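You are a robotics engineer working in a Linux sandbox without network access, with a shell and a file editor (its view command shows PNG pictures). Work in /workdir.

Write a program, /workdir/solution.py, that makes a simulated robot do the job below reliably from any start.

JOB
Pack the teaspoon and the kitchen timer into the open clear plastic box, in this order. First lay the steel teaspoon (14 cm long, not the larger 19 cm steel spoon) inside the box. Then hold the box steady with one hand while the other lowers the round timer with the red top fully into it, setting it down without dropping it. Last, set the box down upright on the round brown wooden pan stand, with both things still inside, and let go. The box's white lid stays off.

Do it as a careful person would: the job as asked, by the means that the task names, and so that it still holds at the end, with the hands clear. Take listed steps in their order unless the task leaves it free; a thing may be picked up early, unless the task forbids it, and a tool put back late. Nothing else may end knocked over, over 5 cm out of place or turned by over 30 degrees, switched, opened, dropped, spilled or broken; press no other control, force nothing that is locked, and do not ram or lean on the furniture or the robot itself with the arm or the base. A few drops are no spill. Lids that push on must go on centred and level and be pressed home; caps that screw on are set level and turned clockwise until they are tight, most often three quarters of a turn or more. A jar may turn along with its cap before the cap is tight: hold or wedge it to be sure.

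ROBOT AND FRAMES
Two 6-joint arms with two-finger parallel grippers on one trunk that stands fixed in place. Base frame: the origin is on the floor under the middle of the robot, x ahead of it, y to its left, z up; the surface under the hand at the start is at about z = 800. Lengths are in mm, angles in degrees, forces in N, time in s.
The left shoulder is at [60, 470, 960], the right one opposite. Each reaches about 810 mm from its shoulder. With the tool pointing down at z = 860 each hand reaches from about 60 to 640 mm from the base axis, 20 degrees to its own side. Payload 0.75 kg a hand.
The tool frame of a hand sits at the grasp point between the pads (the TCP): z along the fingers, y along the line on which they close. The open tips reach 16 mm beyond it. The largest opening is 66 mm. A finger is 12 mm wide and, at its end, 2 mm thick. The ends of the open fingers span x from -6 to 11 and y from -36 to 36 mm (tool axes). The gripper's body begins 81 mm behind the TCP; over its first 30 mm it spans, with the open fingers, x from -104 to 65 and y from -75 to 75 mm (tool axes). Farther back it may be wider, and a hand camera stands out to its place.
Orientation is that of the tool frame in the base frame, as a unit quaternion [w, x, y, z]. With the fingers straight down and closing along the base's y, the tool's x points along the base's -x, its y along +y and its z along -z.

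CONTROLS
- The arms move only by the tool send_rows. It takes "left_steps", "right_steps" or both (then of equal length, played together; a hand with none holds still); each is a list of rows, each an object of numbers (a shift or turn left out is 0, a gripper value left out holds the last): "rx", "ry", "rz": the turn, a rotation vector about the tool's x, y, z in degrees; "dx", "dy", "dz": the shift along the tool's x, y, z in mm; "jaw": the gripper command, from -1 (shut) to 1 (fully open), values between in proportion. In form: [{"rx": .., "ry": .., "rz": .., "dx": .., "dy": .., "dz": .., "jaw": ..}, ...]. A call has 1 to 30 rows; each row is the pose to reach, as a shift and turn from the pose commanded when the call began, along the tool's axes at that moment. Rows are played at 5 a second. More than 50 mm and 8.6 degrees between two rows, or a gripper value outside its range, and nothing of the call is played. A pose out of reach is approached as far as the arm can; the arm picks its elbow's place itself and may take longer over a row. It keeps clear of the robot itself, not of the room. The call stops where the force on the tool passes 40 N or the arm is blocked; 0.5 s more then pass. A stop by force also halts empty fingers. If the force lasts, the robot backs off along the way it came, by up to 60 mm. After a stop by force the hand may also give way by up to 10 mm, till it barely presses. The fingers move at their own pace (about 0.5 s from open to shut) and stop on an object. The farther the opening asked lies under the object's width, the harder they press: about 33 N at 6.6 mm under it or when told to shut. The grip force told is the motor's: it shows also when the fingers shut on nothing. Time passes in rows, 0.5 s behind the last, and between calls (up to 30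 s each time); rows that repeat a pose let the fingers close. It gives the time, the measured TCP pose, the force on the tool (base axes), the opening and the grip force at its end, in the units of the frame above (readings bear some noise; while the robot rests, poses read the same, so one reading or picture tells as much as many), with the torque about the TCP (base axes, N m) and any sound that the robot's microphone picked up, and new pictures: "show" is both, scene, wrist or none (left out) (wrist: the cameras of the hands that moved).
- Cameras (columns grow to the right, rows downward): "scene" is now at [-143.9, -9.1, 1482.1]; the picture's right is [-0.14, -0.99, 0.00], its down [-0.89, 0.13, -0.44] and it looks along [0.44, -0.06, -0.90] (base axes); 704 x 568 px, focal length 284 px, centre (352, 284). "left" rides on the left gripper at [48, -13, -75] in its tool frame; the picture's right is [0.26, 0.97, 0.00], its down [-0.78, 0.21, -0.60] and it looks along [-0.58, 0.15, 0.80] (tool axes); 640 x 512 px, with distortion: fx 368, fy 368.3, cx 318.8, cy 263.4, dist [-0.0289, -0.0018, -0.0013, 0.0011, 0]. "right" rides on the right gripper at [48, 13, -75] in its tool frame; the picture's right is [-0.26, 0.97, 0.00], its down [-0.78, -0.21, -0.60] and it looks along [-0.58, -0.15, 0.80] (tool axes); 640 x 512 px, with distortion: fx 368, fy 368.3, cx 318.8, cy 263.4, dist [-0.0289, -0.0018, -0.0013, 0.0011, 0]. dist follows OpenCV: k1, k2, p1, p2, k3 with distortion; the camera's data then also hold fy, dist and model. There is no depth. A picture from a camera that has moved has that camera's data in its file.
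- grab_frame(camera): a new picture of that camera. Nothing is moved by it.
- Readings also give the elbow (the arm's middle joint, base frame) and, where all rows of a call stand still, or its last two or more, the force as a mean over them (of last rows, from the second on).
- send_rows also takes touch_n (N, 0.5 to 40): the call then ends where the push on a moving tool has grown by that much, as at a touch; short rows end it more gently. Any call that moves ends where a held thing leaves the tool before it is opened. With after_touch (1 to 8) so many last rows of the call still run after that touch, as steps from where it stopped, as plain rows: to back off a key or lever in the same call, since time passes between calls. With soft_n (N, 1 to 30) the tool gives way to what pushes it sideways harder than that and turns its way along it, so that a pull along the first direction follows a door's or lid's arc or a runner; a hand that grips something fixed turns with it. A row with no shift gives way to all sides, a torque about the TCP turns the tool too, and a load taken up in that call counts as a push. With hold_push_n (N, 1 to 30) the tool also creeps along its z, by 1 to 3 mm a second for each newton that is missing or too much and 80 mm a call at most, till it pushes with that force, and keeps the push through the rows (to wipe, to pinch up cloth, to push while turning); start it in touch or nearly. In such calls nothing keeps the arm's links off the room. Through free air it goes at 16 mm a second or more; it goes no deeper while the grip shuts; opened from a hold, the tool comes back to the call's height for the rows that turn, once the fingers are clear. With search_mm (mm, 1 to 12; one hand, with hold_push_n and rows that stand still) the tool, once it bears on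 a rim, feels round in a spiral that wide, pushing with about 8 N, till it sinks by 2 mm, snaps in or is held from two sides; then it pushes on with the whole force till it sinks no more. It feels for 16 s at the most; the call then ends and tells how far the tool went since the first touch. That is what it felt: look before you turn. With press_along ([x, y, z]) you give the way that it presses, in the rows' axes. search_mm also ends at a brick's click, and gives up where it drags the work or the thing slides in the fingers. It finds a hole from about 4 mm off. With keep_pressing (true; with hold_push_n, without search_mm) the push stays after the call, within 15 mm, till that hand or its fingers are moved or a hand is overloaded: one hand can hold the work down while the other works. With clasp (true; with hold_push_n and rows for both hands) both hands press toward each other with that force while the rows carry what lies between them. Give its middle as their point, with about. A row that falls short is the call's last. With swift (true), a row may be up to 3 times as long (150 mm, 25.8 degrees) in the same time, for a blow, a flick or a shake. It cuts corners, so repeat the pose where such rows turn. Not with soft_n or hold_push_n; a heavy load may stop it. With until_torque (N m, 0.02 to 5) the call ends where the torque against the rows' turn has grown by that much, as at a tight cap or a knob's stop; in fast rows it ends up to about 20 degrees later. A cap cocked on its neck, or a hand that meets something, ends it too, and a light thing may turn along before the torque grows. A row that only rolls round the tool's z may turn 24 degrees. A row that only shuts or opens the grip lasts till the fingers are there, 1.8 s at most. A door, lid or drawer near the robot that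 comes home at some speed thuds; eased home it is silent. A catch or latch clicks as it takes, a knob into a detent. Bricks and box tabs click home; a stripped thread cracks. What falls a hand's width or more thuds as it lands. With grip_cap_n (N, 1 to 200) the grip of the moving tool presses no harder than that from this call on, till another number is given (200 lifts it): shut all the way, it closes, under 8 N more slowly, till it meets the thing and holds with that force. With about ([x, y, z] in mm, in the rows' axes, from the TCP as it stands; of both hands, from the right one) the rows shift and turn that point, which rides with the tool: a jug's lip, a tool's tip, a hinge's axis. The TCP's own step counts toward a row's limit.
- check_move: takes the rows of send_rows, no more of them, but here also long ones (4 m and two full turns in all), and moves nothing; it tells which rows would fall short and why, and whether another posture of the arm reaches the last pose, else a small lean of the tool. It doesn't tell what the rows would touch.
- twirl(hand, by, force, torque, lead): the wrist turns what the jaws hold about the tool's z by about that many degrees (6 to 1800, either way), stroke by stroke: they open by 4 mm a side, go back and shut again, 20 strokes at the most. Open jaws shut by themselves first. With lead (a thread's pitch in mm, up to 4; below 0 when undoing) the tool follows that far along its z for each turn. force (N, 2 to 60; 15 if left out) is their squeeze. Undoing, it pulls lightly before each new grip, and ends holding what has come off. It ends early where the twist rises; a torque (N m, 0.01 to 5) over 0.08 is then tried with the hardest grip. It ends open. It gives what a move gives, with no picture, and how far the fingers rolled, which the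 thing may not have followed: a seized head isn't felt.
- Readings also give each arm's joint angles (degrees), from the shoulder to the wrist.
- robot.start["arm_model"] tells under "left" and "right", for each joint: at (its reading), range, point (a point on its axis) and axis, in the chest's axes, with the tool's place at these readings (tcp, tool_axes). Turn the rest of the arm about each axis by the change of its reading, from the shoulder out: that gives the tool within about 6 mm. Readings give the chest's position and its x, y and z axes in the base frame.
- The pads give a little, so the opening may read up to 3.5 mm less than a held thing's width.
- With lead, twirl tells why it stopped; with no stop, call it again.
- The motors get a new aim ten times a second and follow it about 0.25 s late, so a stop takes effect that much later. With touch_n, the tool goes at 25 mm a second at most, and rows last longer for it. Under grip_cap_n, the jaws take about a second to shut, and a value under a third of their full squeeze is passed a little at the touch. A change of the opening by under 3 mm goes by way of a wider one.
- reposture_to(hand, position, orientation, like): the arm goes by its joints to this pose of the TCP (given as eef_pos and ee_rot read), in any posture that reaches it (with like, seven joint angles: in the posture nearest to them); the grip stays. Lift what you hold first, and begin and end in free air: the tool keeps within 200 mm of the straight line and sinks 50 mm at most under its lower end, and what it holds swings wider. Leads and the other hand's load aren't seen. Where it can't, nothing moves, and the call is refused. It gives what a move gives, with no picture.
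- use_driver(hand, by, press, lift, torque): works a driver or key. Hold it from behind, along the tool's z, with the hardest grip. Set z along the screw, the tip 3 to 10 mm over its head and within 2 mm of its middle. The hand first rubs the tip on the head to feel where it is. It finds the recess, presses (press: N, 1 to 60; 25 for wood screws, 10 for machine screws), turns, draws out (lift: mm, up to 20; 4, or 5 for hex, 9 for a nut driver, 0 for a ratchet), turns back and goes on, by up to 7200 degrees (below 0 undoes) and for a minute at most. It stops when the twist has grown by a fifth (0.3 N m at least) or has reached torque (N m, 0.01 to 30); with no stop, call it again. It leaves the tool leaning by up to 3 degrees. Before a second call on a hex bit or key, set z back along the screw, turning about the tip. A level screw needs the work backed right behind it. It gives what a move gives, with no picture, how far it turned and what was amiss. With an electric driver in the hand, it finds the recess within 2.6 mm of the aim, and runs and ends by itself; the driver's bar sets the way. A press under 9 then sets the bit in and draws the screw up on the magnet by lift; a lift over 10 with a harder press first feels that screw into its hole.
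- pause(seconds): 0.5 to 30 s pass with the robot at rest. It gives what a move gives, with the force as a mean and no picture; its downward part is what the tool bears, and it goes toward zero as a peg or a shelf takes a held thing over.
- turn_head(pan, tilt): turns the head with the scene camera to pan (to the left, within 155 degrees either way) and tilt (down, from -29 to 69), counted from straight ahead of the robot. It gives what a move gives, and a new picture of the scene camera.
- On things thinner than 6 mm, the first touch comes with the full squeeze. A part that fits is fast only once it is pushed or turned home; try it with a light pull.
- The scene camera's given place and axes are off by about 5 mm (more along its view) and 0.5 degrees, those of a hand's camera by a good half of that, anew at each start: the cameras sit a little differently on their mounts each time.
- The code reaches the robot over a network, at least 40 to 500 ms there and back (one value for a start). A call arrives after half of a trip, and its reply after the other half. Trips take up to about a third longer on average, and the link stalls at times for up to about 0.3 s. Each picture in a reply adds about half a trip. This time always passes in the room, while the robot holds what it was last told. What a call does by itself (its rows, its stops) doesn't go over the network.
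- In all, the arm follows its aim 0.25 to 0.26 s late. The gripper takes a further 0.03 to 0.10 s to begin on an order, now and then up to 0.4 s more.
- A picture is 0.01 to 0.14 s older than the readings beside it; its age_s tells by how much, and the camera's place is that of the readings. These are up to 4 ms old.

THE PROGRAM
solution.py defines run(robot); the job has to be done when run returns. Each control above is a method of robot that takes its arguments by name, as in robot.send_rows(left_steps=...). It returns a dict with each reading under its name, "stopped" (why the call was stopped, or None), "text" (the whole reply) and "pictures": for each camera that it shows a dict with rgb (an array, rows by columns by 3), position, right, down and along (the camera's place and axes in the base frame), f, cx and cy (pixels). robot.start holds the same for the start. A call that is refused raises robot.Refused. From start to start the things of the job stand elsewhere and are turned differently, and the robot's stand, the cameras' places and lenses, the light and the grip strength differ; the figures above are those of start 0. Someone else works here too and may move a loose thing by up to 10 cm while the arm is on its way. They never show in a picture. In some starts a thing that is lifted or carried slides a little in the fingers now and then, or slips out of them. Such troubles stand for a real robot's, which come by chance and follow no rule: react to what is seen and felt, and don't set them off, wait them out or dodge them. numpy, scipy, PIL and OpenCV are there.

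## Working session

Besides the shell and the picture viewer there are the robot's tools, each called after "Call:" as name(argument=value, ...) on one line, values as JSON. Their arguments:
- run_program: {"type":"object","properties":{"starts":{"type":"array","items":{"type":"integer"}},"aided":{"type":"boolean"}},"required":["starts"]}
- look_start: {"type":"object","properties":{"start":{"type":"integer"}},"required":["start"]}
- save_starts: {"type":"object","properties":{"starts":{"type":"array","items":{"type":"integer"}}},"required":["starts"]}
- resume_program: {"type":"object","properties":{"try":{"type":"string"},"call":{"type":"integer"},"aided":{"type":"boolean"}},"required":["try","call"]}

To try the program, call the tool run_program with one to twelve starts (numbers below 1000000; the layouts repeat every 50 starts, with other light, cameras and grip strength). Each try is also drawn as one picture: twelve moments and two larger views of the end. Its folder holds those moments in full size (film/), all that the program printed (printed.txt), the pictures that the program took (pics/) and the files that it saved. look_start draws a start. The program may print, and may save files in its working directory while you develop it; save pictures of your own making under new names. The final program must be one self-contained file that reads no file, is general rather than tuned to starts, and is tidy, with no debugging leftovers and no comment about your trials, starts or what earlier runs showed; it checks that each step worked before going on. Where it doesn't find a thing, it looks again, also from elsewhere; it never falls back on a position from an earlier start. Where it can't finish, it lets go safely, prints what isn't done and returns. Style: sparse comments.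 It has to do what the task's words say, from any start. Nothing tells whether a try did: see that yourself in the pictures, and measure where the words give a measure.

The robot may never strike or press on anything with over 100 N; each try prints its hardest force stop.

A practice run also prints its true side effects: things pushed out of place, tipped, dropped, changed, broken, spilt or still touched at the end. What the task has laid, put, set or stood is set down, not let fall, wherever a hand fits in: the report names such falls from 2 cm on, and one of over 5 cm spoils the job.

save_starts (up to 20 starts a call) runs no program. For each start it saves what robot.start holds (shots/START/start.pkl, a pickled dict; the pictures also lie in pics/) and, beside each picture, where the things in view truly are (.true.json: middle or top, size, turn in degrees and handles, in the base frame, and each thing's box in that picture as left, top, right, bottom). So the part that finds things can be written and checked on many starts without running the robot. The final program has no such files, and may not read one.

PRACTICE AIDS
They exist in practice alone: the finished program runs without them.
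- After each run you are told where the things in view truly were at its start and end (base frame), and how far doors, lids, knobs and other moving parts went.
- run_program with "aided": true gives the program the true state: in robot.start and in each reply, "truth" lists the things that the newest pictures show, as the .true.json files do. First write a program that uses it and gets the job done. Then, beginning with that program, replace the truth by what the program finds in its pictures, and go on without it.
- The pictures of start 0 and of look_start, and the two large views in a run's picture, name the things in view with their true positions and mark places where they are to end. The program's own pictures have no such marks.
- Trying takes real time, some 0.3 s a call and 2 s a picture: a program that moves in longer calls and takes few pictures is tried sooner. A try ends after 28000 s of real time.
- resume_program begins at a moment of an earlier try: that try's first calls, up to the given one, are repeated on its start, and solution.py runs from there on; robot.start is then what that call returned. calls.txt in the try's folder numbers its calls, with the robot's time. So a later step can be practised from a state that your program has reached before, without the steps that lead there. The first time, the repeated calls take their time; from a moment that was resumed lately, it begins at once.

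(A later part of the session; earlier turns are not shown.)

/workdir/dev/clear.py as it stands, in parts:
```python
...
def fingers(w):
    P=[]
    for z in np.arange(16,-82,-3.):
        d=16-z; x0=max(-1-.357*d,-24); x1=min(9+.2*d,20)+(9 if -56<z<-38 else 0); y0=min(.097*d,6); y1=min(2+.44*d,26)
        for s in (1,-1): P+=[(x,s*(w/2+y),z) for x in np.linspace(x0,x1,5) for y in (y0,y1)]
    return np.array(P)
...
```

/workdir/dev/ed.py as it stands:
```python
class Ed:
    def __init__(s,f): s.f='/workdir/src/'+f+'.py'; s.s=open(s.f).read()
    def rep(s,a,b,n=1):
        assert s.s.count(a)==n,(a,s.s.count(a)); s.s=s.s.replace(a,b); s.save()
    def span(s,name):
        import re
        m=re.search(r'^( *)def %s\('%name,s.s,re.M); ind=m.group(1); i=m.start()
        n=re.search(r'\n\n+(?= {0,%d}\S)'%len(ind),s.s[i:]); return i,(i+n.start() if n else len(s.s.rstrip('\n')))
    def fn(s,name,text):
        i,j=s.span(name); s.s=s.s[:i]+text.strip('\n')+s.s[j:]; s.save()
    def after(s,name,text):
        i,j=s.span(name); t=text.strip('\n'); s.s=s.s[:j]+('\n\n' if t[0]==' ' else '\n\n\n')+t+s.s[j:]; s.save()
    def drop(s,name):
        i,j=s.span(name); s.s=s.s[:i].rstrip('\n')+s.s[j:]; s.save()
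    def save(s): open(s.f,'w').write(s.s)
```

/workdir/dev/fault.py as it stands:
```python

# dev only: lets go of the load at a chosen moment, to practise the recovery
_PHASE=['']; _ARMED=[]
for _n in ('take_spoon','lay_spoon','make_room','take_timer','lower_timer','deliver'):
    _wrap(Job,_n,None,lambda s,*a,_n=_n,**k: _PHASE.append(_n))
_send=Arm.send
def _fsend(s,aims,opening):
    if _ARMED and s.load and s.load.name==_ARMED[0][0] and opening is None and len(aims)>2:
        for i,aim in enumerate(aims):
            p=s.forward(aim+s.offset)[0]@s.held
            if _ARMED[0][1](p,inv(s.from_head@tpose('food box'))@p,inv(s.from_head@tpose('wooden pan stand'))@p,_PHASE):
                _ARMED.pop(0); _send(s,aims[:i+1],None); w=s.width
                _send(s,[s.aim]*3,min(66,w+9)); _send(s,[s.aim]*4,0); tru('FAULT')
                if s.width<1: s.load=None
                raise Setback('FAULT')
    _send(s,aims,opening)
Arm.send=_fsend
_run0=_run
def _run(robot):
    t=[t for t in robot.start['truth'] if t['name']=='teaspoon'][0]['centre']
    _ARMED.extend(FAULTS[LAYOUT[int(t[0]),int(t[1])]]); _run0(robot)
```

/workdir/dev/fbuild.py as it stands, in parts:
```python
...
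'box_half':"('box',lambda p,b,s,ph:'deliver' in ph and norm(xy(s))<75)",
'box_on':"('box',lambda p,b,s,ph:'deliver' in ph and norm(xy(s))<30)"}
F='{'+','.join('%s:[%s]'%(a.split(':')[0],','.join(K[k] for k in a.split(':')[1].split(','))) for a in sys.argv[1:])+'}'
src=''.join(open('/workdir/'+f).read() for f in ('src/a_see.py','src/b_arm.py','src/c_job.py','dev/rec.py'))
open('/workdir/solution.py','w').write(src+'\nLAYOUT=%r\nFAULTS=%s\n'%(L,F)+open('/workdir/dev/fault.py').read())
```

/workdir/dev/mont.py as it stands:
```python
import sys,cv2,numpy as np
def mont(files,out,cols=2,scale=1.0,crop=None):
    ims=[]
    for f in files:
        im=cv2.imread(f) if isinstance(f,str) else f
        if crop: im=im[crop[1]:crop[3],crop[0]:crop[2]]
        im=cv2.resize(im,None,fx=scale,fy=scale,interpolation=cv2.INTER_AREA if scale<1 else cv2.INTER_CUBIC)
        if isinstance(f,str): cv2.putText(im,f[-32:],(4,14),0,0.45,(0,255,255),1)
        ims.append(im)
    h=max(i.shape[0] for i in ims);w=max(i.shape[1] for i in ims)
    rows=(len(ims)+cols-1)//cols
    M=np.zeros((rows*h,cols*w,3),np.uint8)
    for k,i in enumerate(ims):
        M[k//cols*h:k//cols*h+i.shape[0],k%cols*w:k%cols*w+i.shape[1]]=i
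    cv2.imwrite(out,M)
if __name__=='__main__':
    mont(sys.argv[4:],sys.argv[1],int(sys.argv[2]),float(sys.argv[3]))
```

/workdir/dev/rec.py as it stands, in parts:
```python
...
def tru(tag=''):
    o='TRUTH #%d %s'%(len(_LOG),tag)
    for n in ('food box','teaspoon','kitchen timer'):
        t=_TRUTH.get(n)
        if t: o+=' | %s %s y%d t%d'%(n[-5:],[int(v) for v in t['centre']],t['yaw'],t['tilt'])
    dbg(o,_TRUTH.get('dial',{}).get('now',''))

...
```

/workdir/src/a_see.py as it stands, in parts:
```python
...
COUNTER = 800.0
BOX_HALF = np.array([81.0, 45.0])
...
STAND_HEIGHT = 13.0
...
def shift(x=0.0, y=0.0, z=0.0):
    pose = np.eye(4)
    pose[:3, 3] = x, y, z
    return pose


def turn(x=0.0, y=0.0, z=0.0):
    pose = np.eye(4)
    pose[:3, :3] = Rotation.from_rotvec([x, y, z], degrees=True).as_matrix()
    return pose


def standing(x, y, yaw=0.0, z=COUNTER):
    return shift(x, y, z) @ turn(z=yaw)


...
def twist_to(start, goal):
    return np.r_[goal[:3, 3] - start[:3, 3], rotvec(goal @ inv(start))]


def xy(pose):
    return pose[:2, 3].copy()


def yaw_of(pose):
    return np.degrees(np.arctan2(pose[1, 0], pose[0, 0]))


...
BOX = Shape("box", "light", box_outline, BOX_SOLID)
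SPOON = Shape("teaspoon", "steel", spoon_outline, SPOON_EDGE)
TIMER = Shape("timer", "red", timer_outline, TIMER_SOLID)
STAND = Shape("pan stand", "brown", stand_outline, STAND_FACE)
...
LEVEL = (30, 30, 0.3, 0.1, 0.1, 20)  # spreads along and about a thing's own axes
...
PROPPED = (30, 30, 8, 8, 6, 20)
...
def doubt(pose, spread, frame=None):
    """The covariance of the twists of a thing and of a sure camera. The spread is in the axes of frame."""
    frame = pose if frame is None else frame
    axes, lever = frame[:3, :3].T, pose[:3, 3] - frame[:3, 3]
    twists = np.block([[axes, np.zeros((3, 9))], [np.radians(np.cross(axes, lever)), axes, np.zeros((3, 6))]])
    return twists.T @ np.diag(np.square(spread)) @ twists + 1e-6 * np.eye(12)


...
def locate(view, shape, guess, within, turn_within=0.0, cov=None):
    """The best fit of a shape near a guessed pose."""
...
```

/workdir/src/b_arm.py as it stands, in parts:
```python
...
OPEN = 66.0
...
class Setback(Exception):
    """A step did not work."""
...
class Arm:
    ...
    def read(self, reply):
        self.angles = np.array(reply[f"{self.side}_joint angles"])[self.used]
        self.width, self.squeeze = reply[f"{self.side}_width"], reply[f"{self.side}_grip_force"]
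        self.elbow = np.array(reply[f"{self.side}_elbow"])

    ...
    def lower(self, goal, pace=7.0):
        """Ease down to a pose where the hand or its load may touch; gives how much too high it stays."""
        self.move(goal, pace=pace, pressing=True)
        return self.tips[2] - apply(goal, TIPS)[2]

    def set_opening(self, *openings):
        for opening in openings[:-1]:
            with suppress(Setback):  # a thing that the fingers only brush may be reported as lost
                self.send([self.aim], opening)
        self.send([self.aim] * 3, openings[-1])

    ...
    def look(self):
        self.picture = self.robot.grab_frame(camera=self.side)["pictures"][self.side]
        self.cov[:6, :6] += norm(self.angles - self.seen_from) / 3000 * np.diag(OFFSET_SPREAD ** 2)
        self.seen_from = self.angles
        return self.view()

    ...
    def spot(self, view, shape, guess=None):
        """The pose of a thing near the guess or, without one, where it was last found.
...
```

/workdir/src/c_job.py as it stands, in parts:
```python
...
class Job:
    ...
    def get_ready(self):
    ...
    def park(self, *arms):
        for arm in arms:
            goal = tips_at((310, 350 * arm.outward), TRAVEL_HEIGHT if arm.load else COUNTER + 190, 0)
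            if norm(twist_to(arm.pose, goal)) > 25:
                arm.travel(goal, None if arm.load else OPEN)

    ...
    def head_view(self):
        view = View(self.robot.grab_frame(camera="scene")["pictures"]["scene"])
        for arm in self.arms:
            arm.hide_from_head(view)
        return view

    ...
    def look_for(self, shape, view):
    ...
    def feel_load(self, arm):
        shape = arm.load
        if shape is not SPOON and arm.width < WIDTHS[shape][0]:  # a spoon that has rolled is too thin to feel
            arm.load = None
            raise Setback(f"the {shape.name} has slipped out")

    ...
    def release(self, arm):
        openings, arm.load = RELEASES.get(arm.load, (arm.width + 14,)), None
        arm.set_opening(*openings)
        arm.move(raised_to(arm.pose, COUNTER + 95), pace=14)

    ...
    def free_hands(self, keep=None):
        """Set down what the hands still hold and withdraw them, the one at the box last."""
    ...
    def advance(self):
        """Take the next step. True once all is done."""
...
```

```bash
cd /workdir/dev; python3 - <<'E'
from ed import Ed
c=Ed('c_job')
c.fn('set_down','''
    def set_down(self, arm, goal, pace, early=30):
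        """Lower the load till it rests, and let go. Having slid, it may touch down so many mm early."""
        short = arm.lower(goal, pace)
        if -2 < short < 11 and arm.load is BOX:
            arm.lower(shift(z=-min(short + 3, 10)) @ goal, pace)
        self.feel_load(arm)
        if short > early:
            raise Setback(f"the {arm.load.name} does not go all the way down")
        self.release(arm)
''')
c.rep('''        self.set_down(arm, goal, 7)
        arm.set_opening(OPEN)''','''        self.set_down(arm, goal, 7, early=14)
        arm.set_opening(OPEN)''')
c.rep('''        self.set_down(arm, goal, 5)
        self.packed.add(TIMER)''','''        self.set_down(arm, goal, 5, early=18)
        self.packed.add(TIMER)''')
c.fn('examine_load','''
    def examine_load(self, arm):
        """Measure in the newest picture how the spoon or the timer lies in the fingers. True if as it was taken."""
        self.feel_load(arm)
        view, guess = arm.view(with_load=True), arm.pose @ arm.held
        result = locate(view, arm.load, guess, 8, 0, doubt(guess, (4, 1.5, 4, 4, 5, 3), arm.pose @ shift(4, 0, 6)))
        if result.match > 0.75:
            arm.held = inv(arm.pose) @ result.pose
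        return result.match > 0.6 and norm(twist_to(guess, result.pose)[:5]) < 10
''')
c.rep('''        arm.look()
        self.examine_load(arm)
        box = arm.spot(arm.view(), BOX)''','''        arm.look()
        if not self.examine_load(arm):
            raise Setback("the timer has slid in the fingers")
        box = arm.spot(arm.view(), BOX)''')
c.rep("locate(view, BOX, guess, 24, 8, doubt(guess, (30, 30, 1, 3, 3, 2)","locate(view, BOX, guess, 40, 8, doubt(guess, (30, 30, 1, 3, 3, 2)")
c.fn('check_result','''
    def check_result(self):
        self.park(self.left)
        view = self.head_view()
        box = locate(view, BOX, standing(*xy(self.places[BOX]), yaw_of(self.places[BOX]), COUNTER + STAND_HEIGHT), 24, 8)
        timer = locate(view, TIMER, box.pose @ shift(z=10), 44, 0, doubt(box.pose, PROPPED))
        self.places[BOX] = box.pose
        if box.match < 0.5 or not self.look_for(STAND, view) or norm(xy(box.pose) - xy(self.places[STAND])) > 20:
            raise Setback("the box is not on the middle of the stand")
        if timer.match < 0.5:
            raise Setback("the timer is not in the box")
''')
c.rep('''        if (abs(timer[:2]) < BOX_HALF - 15).all():
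            self.packed.add(TIMER)
''','''        if (abs(timer[:2]) < BOX_HALF - 15).all():
            if TIMER not in self.packed:
                print("Not as asked: the timer fell into the box instead of being set down.")
            self.packed.add(TIMER)
''')
c.fn('run','''
def run(robot):
    job, setbacks = Job(robot), Counter()
    with suppress(Setback):
        job.get_ready()
    for _ in range(20):
        try:
            if job.advance():
                print("The box stands on the pan stand with the teaspoon and the timer in it.")
                return
        except Setback as setback:
            print(f"Setback: {setback}.")
            setbacks[str(setback)] += 1
            if setbacks[str(setback)] == 6:
                break
    with suppress(Setback):
        job.free_hands()
        job.park(job.right, job.left)
    left_out = [f"the {shape.name} is not in the box" for shape in (SPOON, TIMER) if shape not in job.packed]
    print("Not done:", ", ".join(left_out + ["the box is not properly on the pan stand."]))
''')
a=Ed('a_see')
a.rep("from collections import namedtuple","from collections import Counter, namedtuple")
a.rep('''    BOX: [(shift(), LEVEL, 0), (shift(z=8), PROPPED, 0.3)],
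''','''    BOX: [(shift(), LEVEL, 0),
          *((shift(z=8) @ turn(*tilt), PROPPED, 0.3) for tilt in ((0, 6), (0, -6), (10, 0), (-10, 0)))],
''')
E
cd ..; python3 - <<'E'
s=open('dev/fault.py').read()
s=s.replace("_ARMED.pop(0); _send(s,aims[:i+1],None); w=s.width\n","f=_ARMED.pop(0); _send(s,aims[:i+1],None); w=s.width\n                if len(f)>2:\n                    tru('FAULT'); raise Setback('FAULT keep')\n")
s=s.replace("min(66,w+9)","min(66,w+16)")
open('dev/fault.py','w').write(s)
s=open('dev/fbuild.py').read()
s=s.replace("'box_on':","'timer_keep':\"('timer',lambda p,b,s,ph:norm(xy(b))<35 and p[2,3]<850,1)\",\n'box_keep':\"('box',lambda p,b,s,ph:'deliver' in ph and norm(xy(s))<30,1)\",\n'box_on':")
open('dev/fbuild.py','w').write(s)
E
python3 dev/fbuild.py 25:timer_keep,box_keep,box_half 3:timer_low,box_on 24:box_room,timer_rim 33:timer_rim,box_half
```

```text
(no output)
```

Call:
run_program(starts=[25,3,24,33], aided=true)

```text
start 25: the program ran to its end; ended at 315 s after 183 calls; force stops 0; side effects: none; picture: runs/021_start25/film.png
truly, at the start (base frame, mm): teaspoon middle [404.0, 31.0, 807.0], turned 84.0 degrees; food box middle [284.0, -46.0, 830.0], turned -95.0 degrees; kitchen timer middle [318.0, -290.0, 817.0], turned 43.0 degrees; wooden pan stand middle [363.0, 219.0, 807.0], turned -31.0 degrees; dial middle [318.0, -290.0, 848.0], turned to 0.0 degrees (shut 0.0, open 355.0); round cake mould middle [595.0, -235.0, 829.0], turned -90.0 degrees; banana slice middle [546.0, -32.0, 818.0], turned -41.0 degrees; banana slice middle [546.0, -31.0, 809.0], turned -35.0 degrees; spoilt banana slice middle [584.0, -60.0, 809.0], turned 96.0 degrees; mango cube middle [604.0, -37.0, 825.0], turned -153.0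 degrees; mango cube middle [632.0, -59.0, 827.0], turned -113.0 degrees; banana slice middle [542.0, 13.0, 818.0], turned -84.0 degrees; mango cube middle [604.0, -39.0, 812.0], turned -151.0 degrees; banana slice middle [577.0, -7.0, 816.0], turned -34.0 degrees; banana slice middle [543.0, 11.0, 809.0], turned -76.0 degrees; banana slice middle [573.0, -5.0, 808.0], turned -27.0 degrees
truly, at the end (base frame, mm): teaspoon middle [359.0, 221.0, 824.0], turned 65.0 degrees; food box middle [361.0, 219.0, 843.0], turned -104.0 degrees; kitchen timer middle [351.0, 182.0, 839.0], turned 16.0 degrees; wooden pan stand middle [363.0, 219.0, 806.0], turned -31.0 degrees; dial middle [353.0, 176.0, 869.0], turned to 0.4 degrees (shut 0.0, open 355.0); lid middle [350.0, 499.0, 813.0], turned -90.0 degrees; green grape middle [532.0, 243.0, 812.0], turned -24.0 degrees; kitchen scale tare button middle [534.0, 465.0, 819.0], slid to -0.0 (shut 0.0, open 2.0); orange segment middle [554.0, 261.0, 811.0], turned 95.0 degrees; left burner knob middle [529.0, -547.0, 856.0], turned to 0.0 degrees (shut 0.0, open 140.0); green grape middle [549.0, 198.0, 812.0], turned 82.0 degrees; apple wedge middle [585.0, 275.0, 813.0], turned -82.0 degrees; orange segment middle [565.0, 213.0, 812.0], turned 141.0 degrees; black grape middle [566.0, 182.0, 812.0], turned 69.0 degrees; round cake mould middle [595.0, -235.0, 829.0], turned -90.0 degrees; steel plate of wedges and grapes middle [605.0, 240.0, 809.0], turned -90.0 degrees
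truly, parts that move: dial turns from 0 (shut) to 355 (open) degrees: 0 at the start, 0 to 0.4 on the way, 0.4 at the end; left burner knob turns from 0 (shut) to 140 (open) degrees: 0 at the start, 0 to 0 on the way, 0 at the end; top drawer slides from 0 (shut) to 665 (open) mm: 0 at the start, 0 to 0 on the way, 0 at the end; kitchen scale tare button slides from 0 (shut) to 2 (open) mm: -0 at the start, -0 to -0 on the way, -0 at the end
Setback: the teaspoon is not where it was.
Setback: FAULT keep.
Setback: FAULT keep.
Setback: FAULT.
The box stands on the pan stand with the teaspoon and the timer in it.

start 3: the program ran to its end; ended at 257 s after 164 calls; force stops 0; side effects: none; picture: runs/021_start3/film.png
truly, at the start (base frame, mm): teaspoon middle [325.0, 156.0, 807.0], turned 159.0 degrees; food box middle [322.0, -42.0, 830.0], turned -97.0 degrees; kitchen timer middle [428.0, -169.0, 817.0], turned 106.0 degrees; wooden pan stand middle [373.0, 286.0, 807.0], turned 5.0 degrees; dial middle [428.0, -169.0, 848.0], turned to 0.0 degrees (shut 0.0, open 355.0); black grape middle [587.0, 270.0, 812.0], turned -111.0 degrees; green grape middle [582.0, 293.0, 812.0], turned -24.0 degrees; green grape middle [599.0, 248.0, 812.0], turned 82.0 degrees; banana slice middle [602.0, 97.0, 818.0], turned 30.0 degrees; black grape middle [616.0, 232.0, 812.0], turned 69.0 degrees; banana slice middle [592.0, 63.0, 818.0], turned -84.0 degrees; banana slice middle [602.0, 97.0, 809.0], turned 21.0 degrees; orange segment middle [615.0, 263.0, 812.0], turned 141.0 degrees; orange segment middle [604.0, 312.0, 811.0], turned 95.0 degrees; banana slice middle [593.0, 61.0, 809.0], turned -76.0 degrees; banana slice middle [596.0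, 18.0, 818.0], turned -41.0 degrees
truly, at the end (base frame, mm): teaspoon middle [368.0, 287.0, 824.0], turned 72.0 degrees; food box middle [370.0, 285.0, 843.0], turned -97.0 degrees; kitchen timer middle [370.0, 255.0, 840.0], turned 111.0 degrees; wooden pan stand middle [373.0, 286.0, 806.0], turned 5.0 degrees; dial middle [373.0, 249.0, 870.0], turned to 0.1 degrees (shut 0.0, open 355.0); lid middle [400.0, 549.0, 813.0], turned -90.0 degrees; green grape middle [582.0, 293.0, 812.0], turned -24.0 degrees; left burner knob middle [579.0, -497.0, 856.0], turned to 0.0 degrees (shut 0.0, open 140.0); black grape middle [587.0, 270.0, 812.0], turned -111.0 degrees; orange segment middle [604.0, 312.0, 811.0], turned 95.0 degrees; green grape middle [599.0, 248.0, 812.0], turned 82.0 degrees; kitchen scale tare button middle [584.0, 515.0, 819.0], slid to -0.0 (shut 0.0, open 2.0); orange segment middle [615.0, 263.0, 812.0], turned 141.0 degrees; apple wedge middle [634.0, 326.0, 813.0], turned -82.0 degrees; black grape middle [616.0, 232.0, 812.0], turned 69.0 degrees; green grape middle [640.0, 359.0, 812.0], turned -23.0 degrees
truly, parts that move: dial turns from 0 (shut) to 355 (open) degrees: 0 at the start, 0 to 0.3 on the way, 0.1 at the end; left burner knob turns from 0 (shut) to 140 (open) degrees: 0 at the start, 0 to 0 on the way, 0 at the end; top drawer slides from 0 (shut) to 665 (open) mm: 0 at the start, 0 to 0 on the way, 0 at the end; kitchen scale tare button slides from 0 (shut) to 2 (open) mm: -0 at the start, -0 to -0 on the way, -0 at the end
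Setback: FAULT.
Setback: FAULT.
The box stands on the pan stand with the teaspoon and the timer in it.

start 24: the program ran to its end; ended at 258 s after 164 calls; force stops 0; side effects: none; picture: runs/021_start24/film.png
truly, at the start (base frame, mm): teaspoon middle [271.0, 158.0, 807.0], turned 11.0 degrees; food box middle [383.0, 46.0, 830.0], turned 164.0 degrees; kitchen timer middle [412.0, -150.0, 817.0], turned -49.0 degrees; wooden pan stand middle [372.0, 322.0, 807.0], turned -83.0 degrees; dial middle [412.0, -150.0, 848.0], turned to 0.0 degrees (shut 0.0, open 355.0); banana slice middle [546.0, 18.0, 818.0], turned -41.0 degrees; banana slice middle [546.0, 19.0, 809.0], turned -35.0 degrees; banana slice middle [542.0, 63.0, 818.0], turned -84.0 degrees; banana slice middle [543.0, 61.0, 809.0], turned -76.0 degrees; banana slice middle [552.0, 97.0, 818.0], turned 30.0 degrees; banana slice middle [577.0, 43.0, 816.0], turned -34.0 degrees; banana slice middle [552.0, 97.0, 809.0], turned 21.0 degrees; banana slice middle [573.0, 45.0, 808.0], turned -27.0 degrees; spoilt banana slice middle [584.0, -10.0, 809.0], turned 96.0 degrees; mango cube middle [604.0, 13.0, 825.0], turned -153.0 degrees; mango cube middle [608.0, 40.0, 826.0], turned 87.0 degrees
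truly, at the end (base frame, mm): teaspoon middle [378.0, 318.0, 824.0], turned 84.0 degrees; food box middle [366.0, 318.0, 843.0], turned 84.0 degrees; kitchen timer middle [364.0, 295.0, 840.0], turned -49.0 degrees; wooden pan stand middle [372.0, 322.0, 806.0], turned -83.0 degrees; dial middle [359.0, 290.0, 870.0], turned to 0.0 degrees (shut 0.0, open 355.0); lid middle [350.0, 549.0, 813.0], turned -90.0 degrees; green grape middle [532.0, 293.0, 812.0], turned -24.0 degrees; left burner knob middle [529.0, -497.0, 856.0], turned to 0.0 degrees (shut 0.0, open 140.0); black grape middle [537.0, 270.0, 812.0], turned -111.0 degrees; orange segment middle [554.0, 312.0, 811.0], turned 95.0 degrees; green grape middle [549.0, 248.0, 812.0], turned 82.0 degrees; orange segment middle [565.0, 263.0, 812.0], turned 141.0 degrees; apple wedge middle [584.0, 326.0, 813.0], turned -82.0 degrees; green grape middle [590.0, 359.0, 812.0], turned -23.0 degrees; black grape middle [566.0, 232.0, 812.0], turned 69.0 degrees; green grape middle [589.0, 278.0, 812.0], turned -51.0 degrees
truly, parts that move: dial turns from 0 (shut) to 355 (open) degrees: 0 at the start, 0 to 0.4 on the way, 0 at the end; left burner knob turns from 0 (shut) to 140 (open) degrees: 0 at the start, 0 to 0 on the way, 0 at the end; top drawer slides from 0 (shut) to 665 (open) mm: 0 at the start, 0 to 0 on the way, 0 at the end
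Setback: FAULT.
Setback: FAULT.
The box stands on the pan stand with the teaspoon and the timer in it.

start 33: the program ran to its end; ended at 301 s after 187 calls; force stops 0; side effects: none; picture: runs/021_start33/film.png
truly, at the start (base frame, mm): teaspoon middle [256.0, 105.0, 807.0], turned -72.0 degrees; food box middle [368.0, 45.0, 830.0], turned -101.0 degrees; kitchen timer middle [310.0, -98.0, 817.0], turned 176.0 degrees; wooden pan stand middle [339.0, 347.0, 807.0], turned 91.0 degrees; dial middle [310.0, -98.0, 848.0], turned to 0.0 degrees (shut 0.0, open 355.0); black grape middle [537.0, 270.0, 812.0], turned -111.0 degrees; green grape middle [532.0, 293.0, 812.0], turned -24.0 degrees; green grape middle [549.0, 248.0, 812.0], turned 82.0 degrees; black grape middle [566.0, 232.0, 812.0], turned 69.0 degrees; orange segment middle [565.0, 263.0, 812.0], turned 141.0 degrees; banana slice middle [552.0, 97.0, 818.0], turned 30.0 degrees; orange segment middle [554.0, 311.0, 811.0], turned 95.0 degrees; banana slice middle [552.0, 96.0, 809.0], turned 21.0 degrees; banana slice middle [542.0, 63.0, 818.0], turned -84.0 degrees; banana slice middle [546.0, 18.0, 818.0], turned -41.0 degrees; green grape middle [589.0, 278.0, 812.0], turned -51.0 degrees
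truly, at the end (base frame, mm): teaspoon middle [335.0, 342.0, 824.0], turned 74.0 degrees; food box middle [331.0, 342.0, 843.0], turned -102.0 degrees; kitchen timer middle [327.0, 303.0, 840.0], turned 163.0 degrees; wooden pan stand middle [339.0, 347.0, 806.0], turned 91.0 degrees; dial middle [329.0, 299.0, 870.0], turned to 0.0 degrees (shut 0.0, open 355.0); lid middle [350.0, 549.0, 813.0], turned -90.0 degrees; green grape middle [532.0, 293.0, 812.0], turned -24.0 degrees; left burner knob middle [529.0, -497.0, 856.0], turned to 0.0 degrees (shut 0.0, open 140.0); orange segment middle [554.0, 311.0, 811.0], turned 95.0 degrees; green grape middle [549.0, 248.0, 812.0], turned 82.0 degrees; orange segment middle [565.0, 263.0, 812.0], turned 141.0 degrees; apple wedge middle [585.0, 325.0, 813.0], turned -82.0 degrees; green grape middle [589.0, 278.0, 812.0], turned -51.0 degrees; steel plate of wedges and grapes middle [605.0, 290.0, 809.0], turned -90.0 degrees; orange segment middle [606.0, 236.0, 811.0], turned 41.0 degrees; apple wedge middle [629.0, 322.0, 812.0], turned -74.0 degrees
truly, parts that move: dial turns from 0 (shut) to 355 (open) degrees: 0 at the start, 0 to 0.9 on the way, 0 at the end; left burner knob turns from 0 (shut) to 140 (open) degrees: 0 at the start, 0 to 0 on the way, 0 at the end; top drawer slides from 0 (shut) to 665 (open) mm: 0 at the start, 0 to 0 on the way, 0 at the end
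Setback: the teaspoon is not properly in the fingers.
Setback: FAULT.
Setback: FAULT.
The box stands on the pan stand with the teaspoon and the timer in it.
```

```bash
cd /workdir; python3 dev/sp.py runs/02[01]_* | cut -c1-120; awk '/== take_spoon/{f=1} /== lay_spoon/{f=0} f' runs/021_start33/log.txt | sed 's/| timer.*//; s/| d box[^|]*//' | cut -c1-150 | head -24; python3 dev/mont.py /tmp/m.png 3 0.8 runs/021_start33/v002* runs/021_start33/v003* runs/019_start83/v003*
```

```text
020_start15 l #22 n3 w0 16 hand dy 3.3 spoon dy 5.1 yaw 2 tilt 0>17>17 w 4.8 4.8 g28
020_start21 l #23 n4 w0 16 hand dy -1.3 spoon dy -1.4 yaw -2 tilt 0>14>14 w 4.9 4.6 g23
020_start21 l #48 n3 w0 16 hand dy -2.2 spoon dy -1.4 yaw -2 tilt 13>14>13 w 4.9 4.9 g24
020_start24 l #37 n5 w0 16 hand dy -1.0 spoon dy 0.0 yaw -1 tilt 0>0>1 w 5.0 5.0 g24
020_start3 l #25 n6 w0 16 hand dy -0.0 spoon dy -0.9 yaw -1 tilt 0>3>2 w 4.8 4.9 g22
021_start24 l #23 n3 w0 16 hand dy 1.8 spoon dy 2.1 yaw 1 tilt 0>10>10 w 4.8 4.8 g23
021_start25 l #31 n3 w0 16 hand dy 0.4 spoon dy 0.0 yaw 0 tilt 0>1>1 w 5.0 5.0 g30
021_start3 l #23 n3 w0 16 hand dy -0.0 spoon dy 0.0 yaw 0 tilt 0>1>1 w 4.9 4.9 g23
021_start33 l #23 n3 w0 16 hand dy 2.4 spoon dy 0.1 yaw -5 tilt 0>90>0 w 1.6 15.7 g27
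021_start33 l #44 n3 w0 16 hand dy -0.2 spoon dy 0.6 yaw 14 tilt 18>13>13 w 4.8 4.8 g28
== take_spoon #10 left
  #12 l move to [268.  71. 900.] err [-1.5  0.9 -0.7] 
  v002 #13 teaspoon m0.84 s1.00 f0.81 d [ 9.  -4.6 -0.  -1.1  3.6 -1.2] cam [ 1.4 -0.8  2.3 -0.4 -0.6 -0. ]
  v003 #13 teaspoon m0.86 s1.00 f0.77 d [18.  -4.1  0.  -5.6 16.5 -1.6] cam [ 4.  -0.9  2.2 -0.2 -2.2 -0.6]
  #14 l move to [258. 106. 875.] err [ 1.6  1.4 -2.7] 
  #15 l move to [258. 106. 823.] err [-0.6 -0.3  2.9] 
  v004 #16 teaspoon m0.97 s0.54 f0.53 d [ 3.7  0.4 -0.  -0.3  0.8 -0.6] cam [ 0.5  0.3 -0.3  0.1 -0.6 -0.7]
TRUTH #16    before | spoon [256, 105, 807] y-72 t0 
TRUTH #17 l jaw 16 w 16.0 | spoon [256, 105, 807] y-72 t0 
  #19 trim err [-0.6 -0.5]
  #20 l move to [262. 107. 803.] err [-0.7 -0.4 -0.1] P
  #20 trim err [-0.7 -0.4]
TRUTH #20    before | spoon [256, 105, 807] y-72 t0 
TRUTH #23 l jaw 0 w 1.6 | spoon [256, 105, 812] y-77 t90 
SETBACK the teaspoon is not properly in the fingers
TRUTH #23  | spoon [256, 105, 812] y-77 t90 
TRUTH #24    before | spoon [256, 105, 812] y-77 t90 
TRUTH #25 l jaw 15.6 w 15.7 | spoon [254, 103, 807] y-53 t0 
  #26 l move to [259. 106. 895.] err [ 0.5  0.1 -5.6] 
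== survey #27
  #29 l move to [310. 350. 990.] err [ 0.5 -0.5  2.9] 
  v005 #30 timer m1.00 s1.00 f1.00 d [ 4.9  1.  -0.1  0.   0.  -3.9]
  v006 #30 pan stand m1.00 s1.00 f1.00 d [-0.  -0.   0.   0.  -0.  -2.8]
  places box [360.  50. 800.] 77 timer [305. -93. 800.] 0 teaspoon [243. 108. 800.] -55 pan stand [328. 348. 800.] 0 edge 219.0
```

View /tmp/m.png

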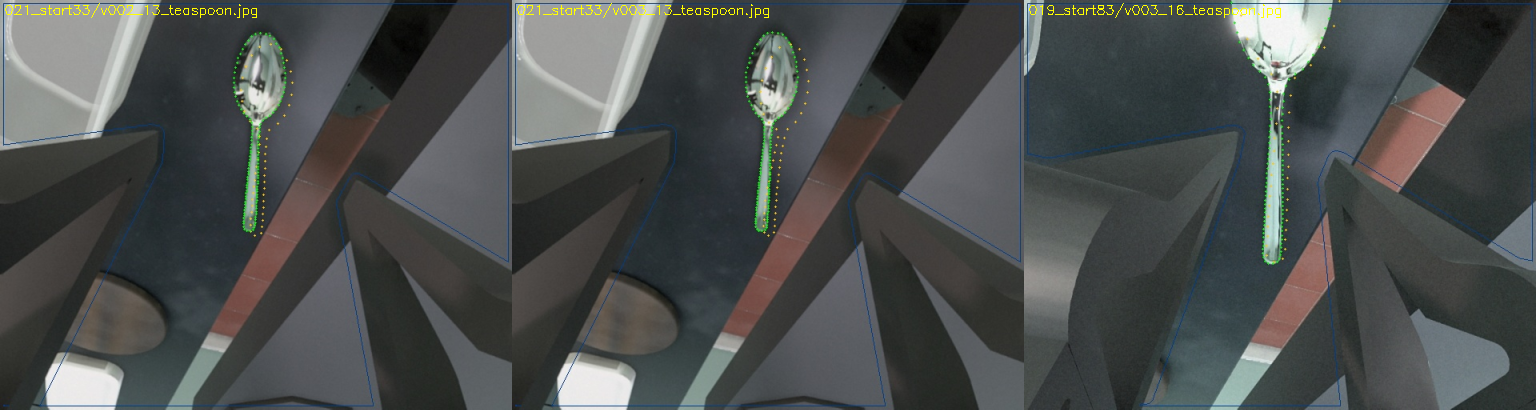

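```bash
cd /workdir; wc -l src/*.py; ls; ls runs | tail -20
```

```text
  476 src/a_see.py
  324 src/b_arm.py
  512 src/c_job.py
 1312 total
dev
pics
runs
shots
solution.py
src
start0
018_start20
018_start24
018_start32
018_start33
019_start1058
019_start2073
019_start37
019_start38
019_start39
019_start76
019_start82
019_start83
020_start15
020_start21
020_start24
020_start3
021_start24
021_start25
021_start3
021_start33
```

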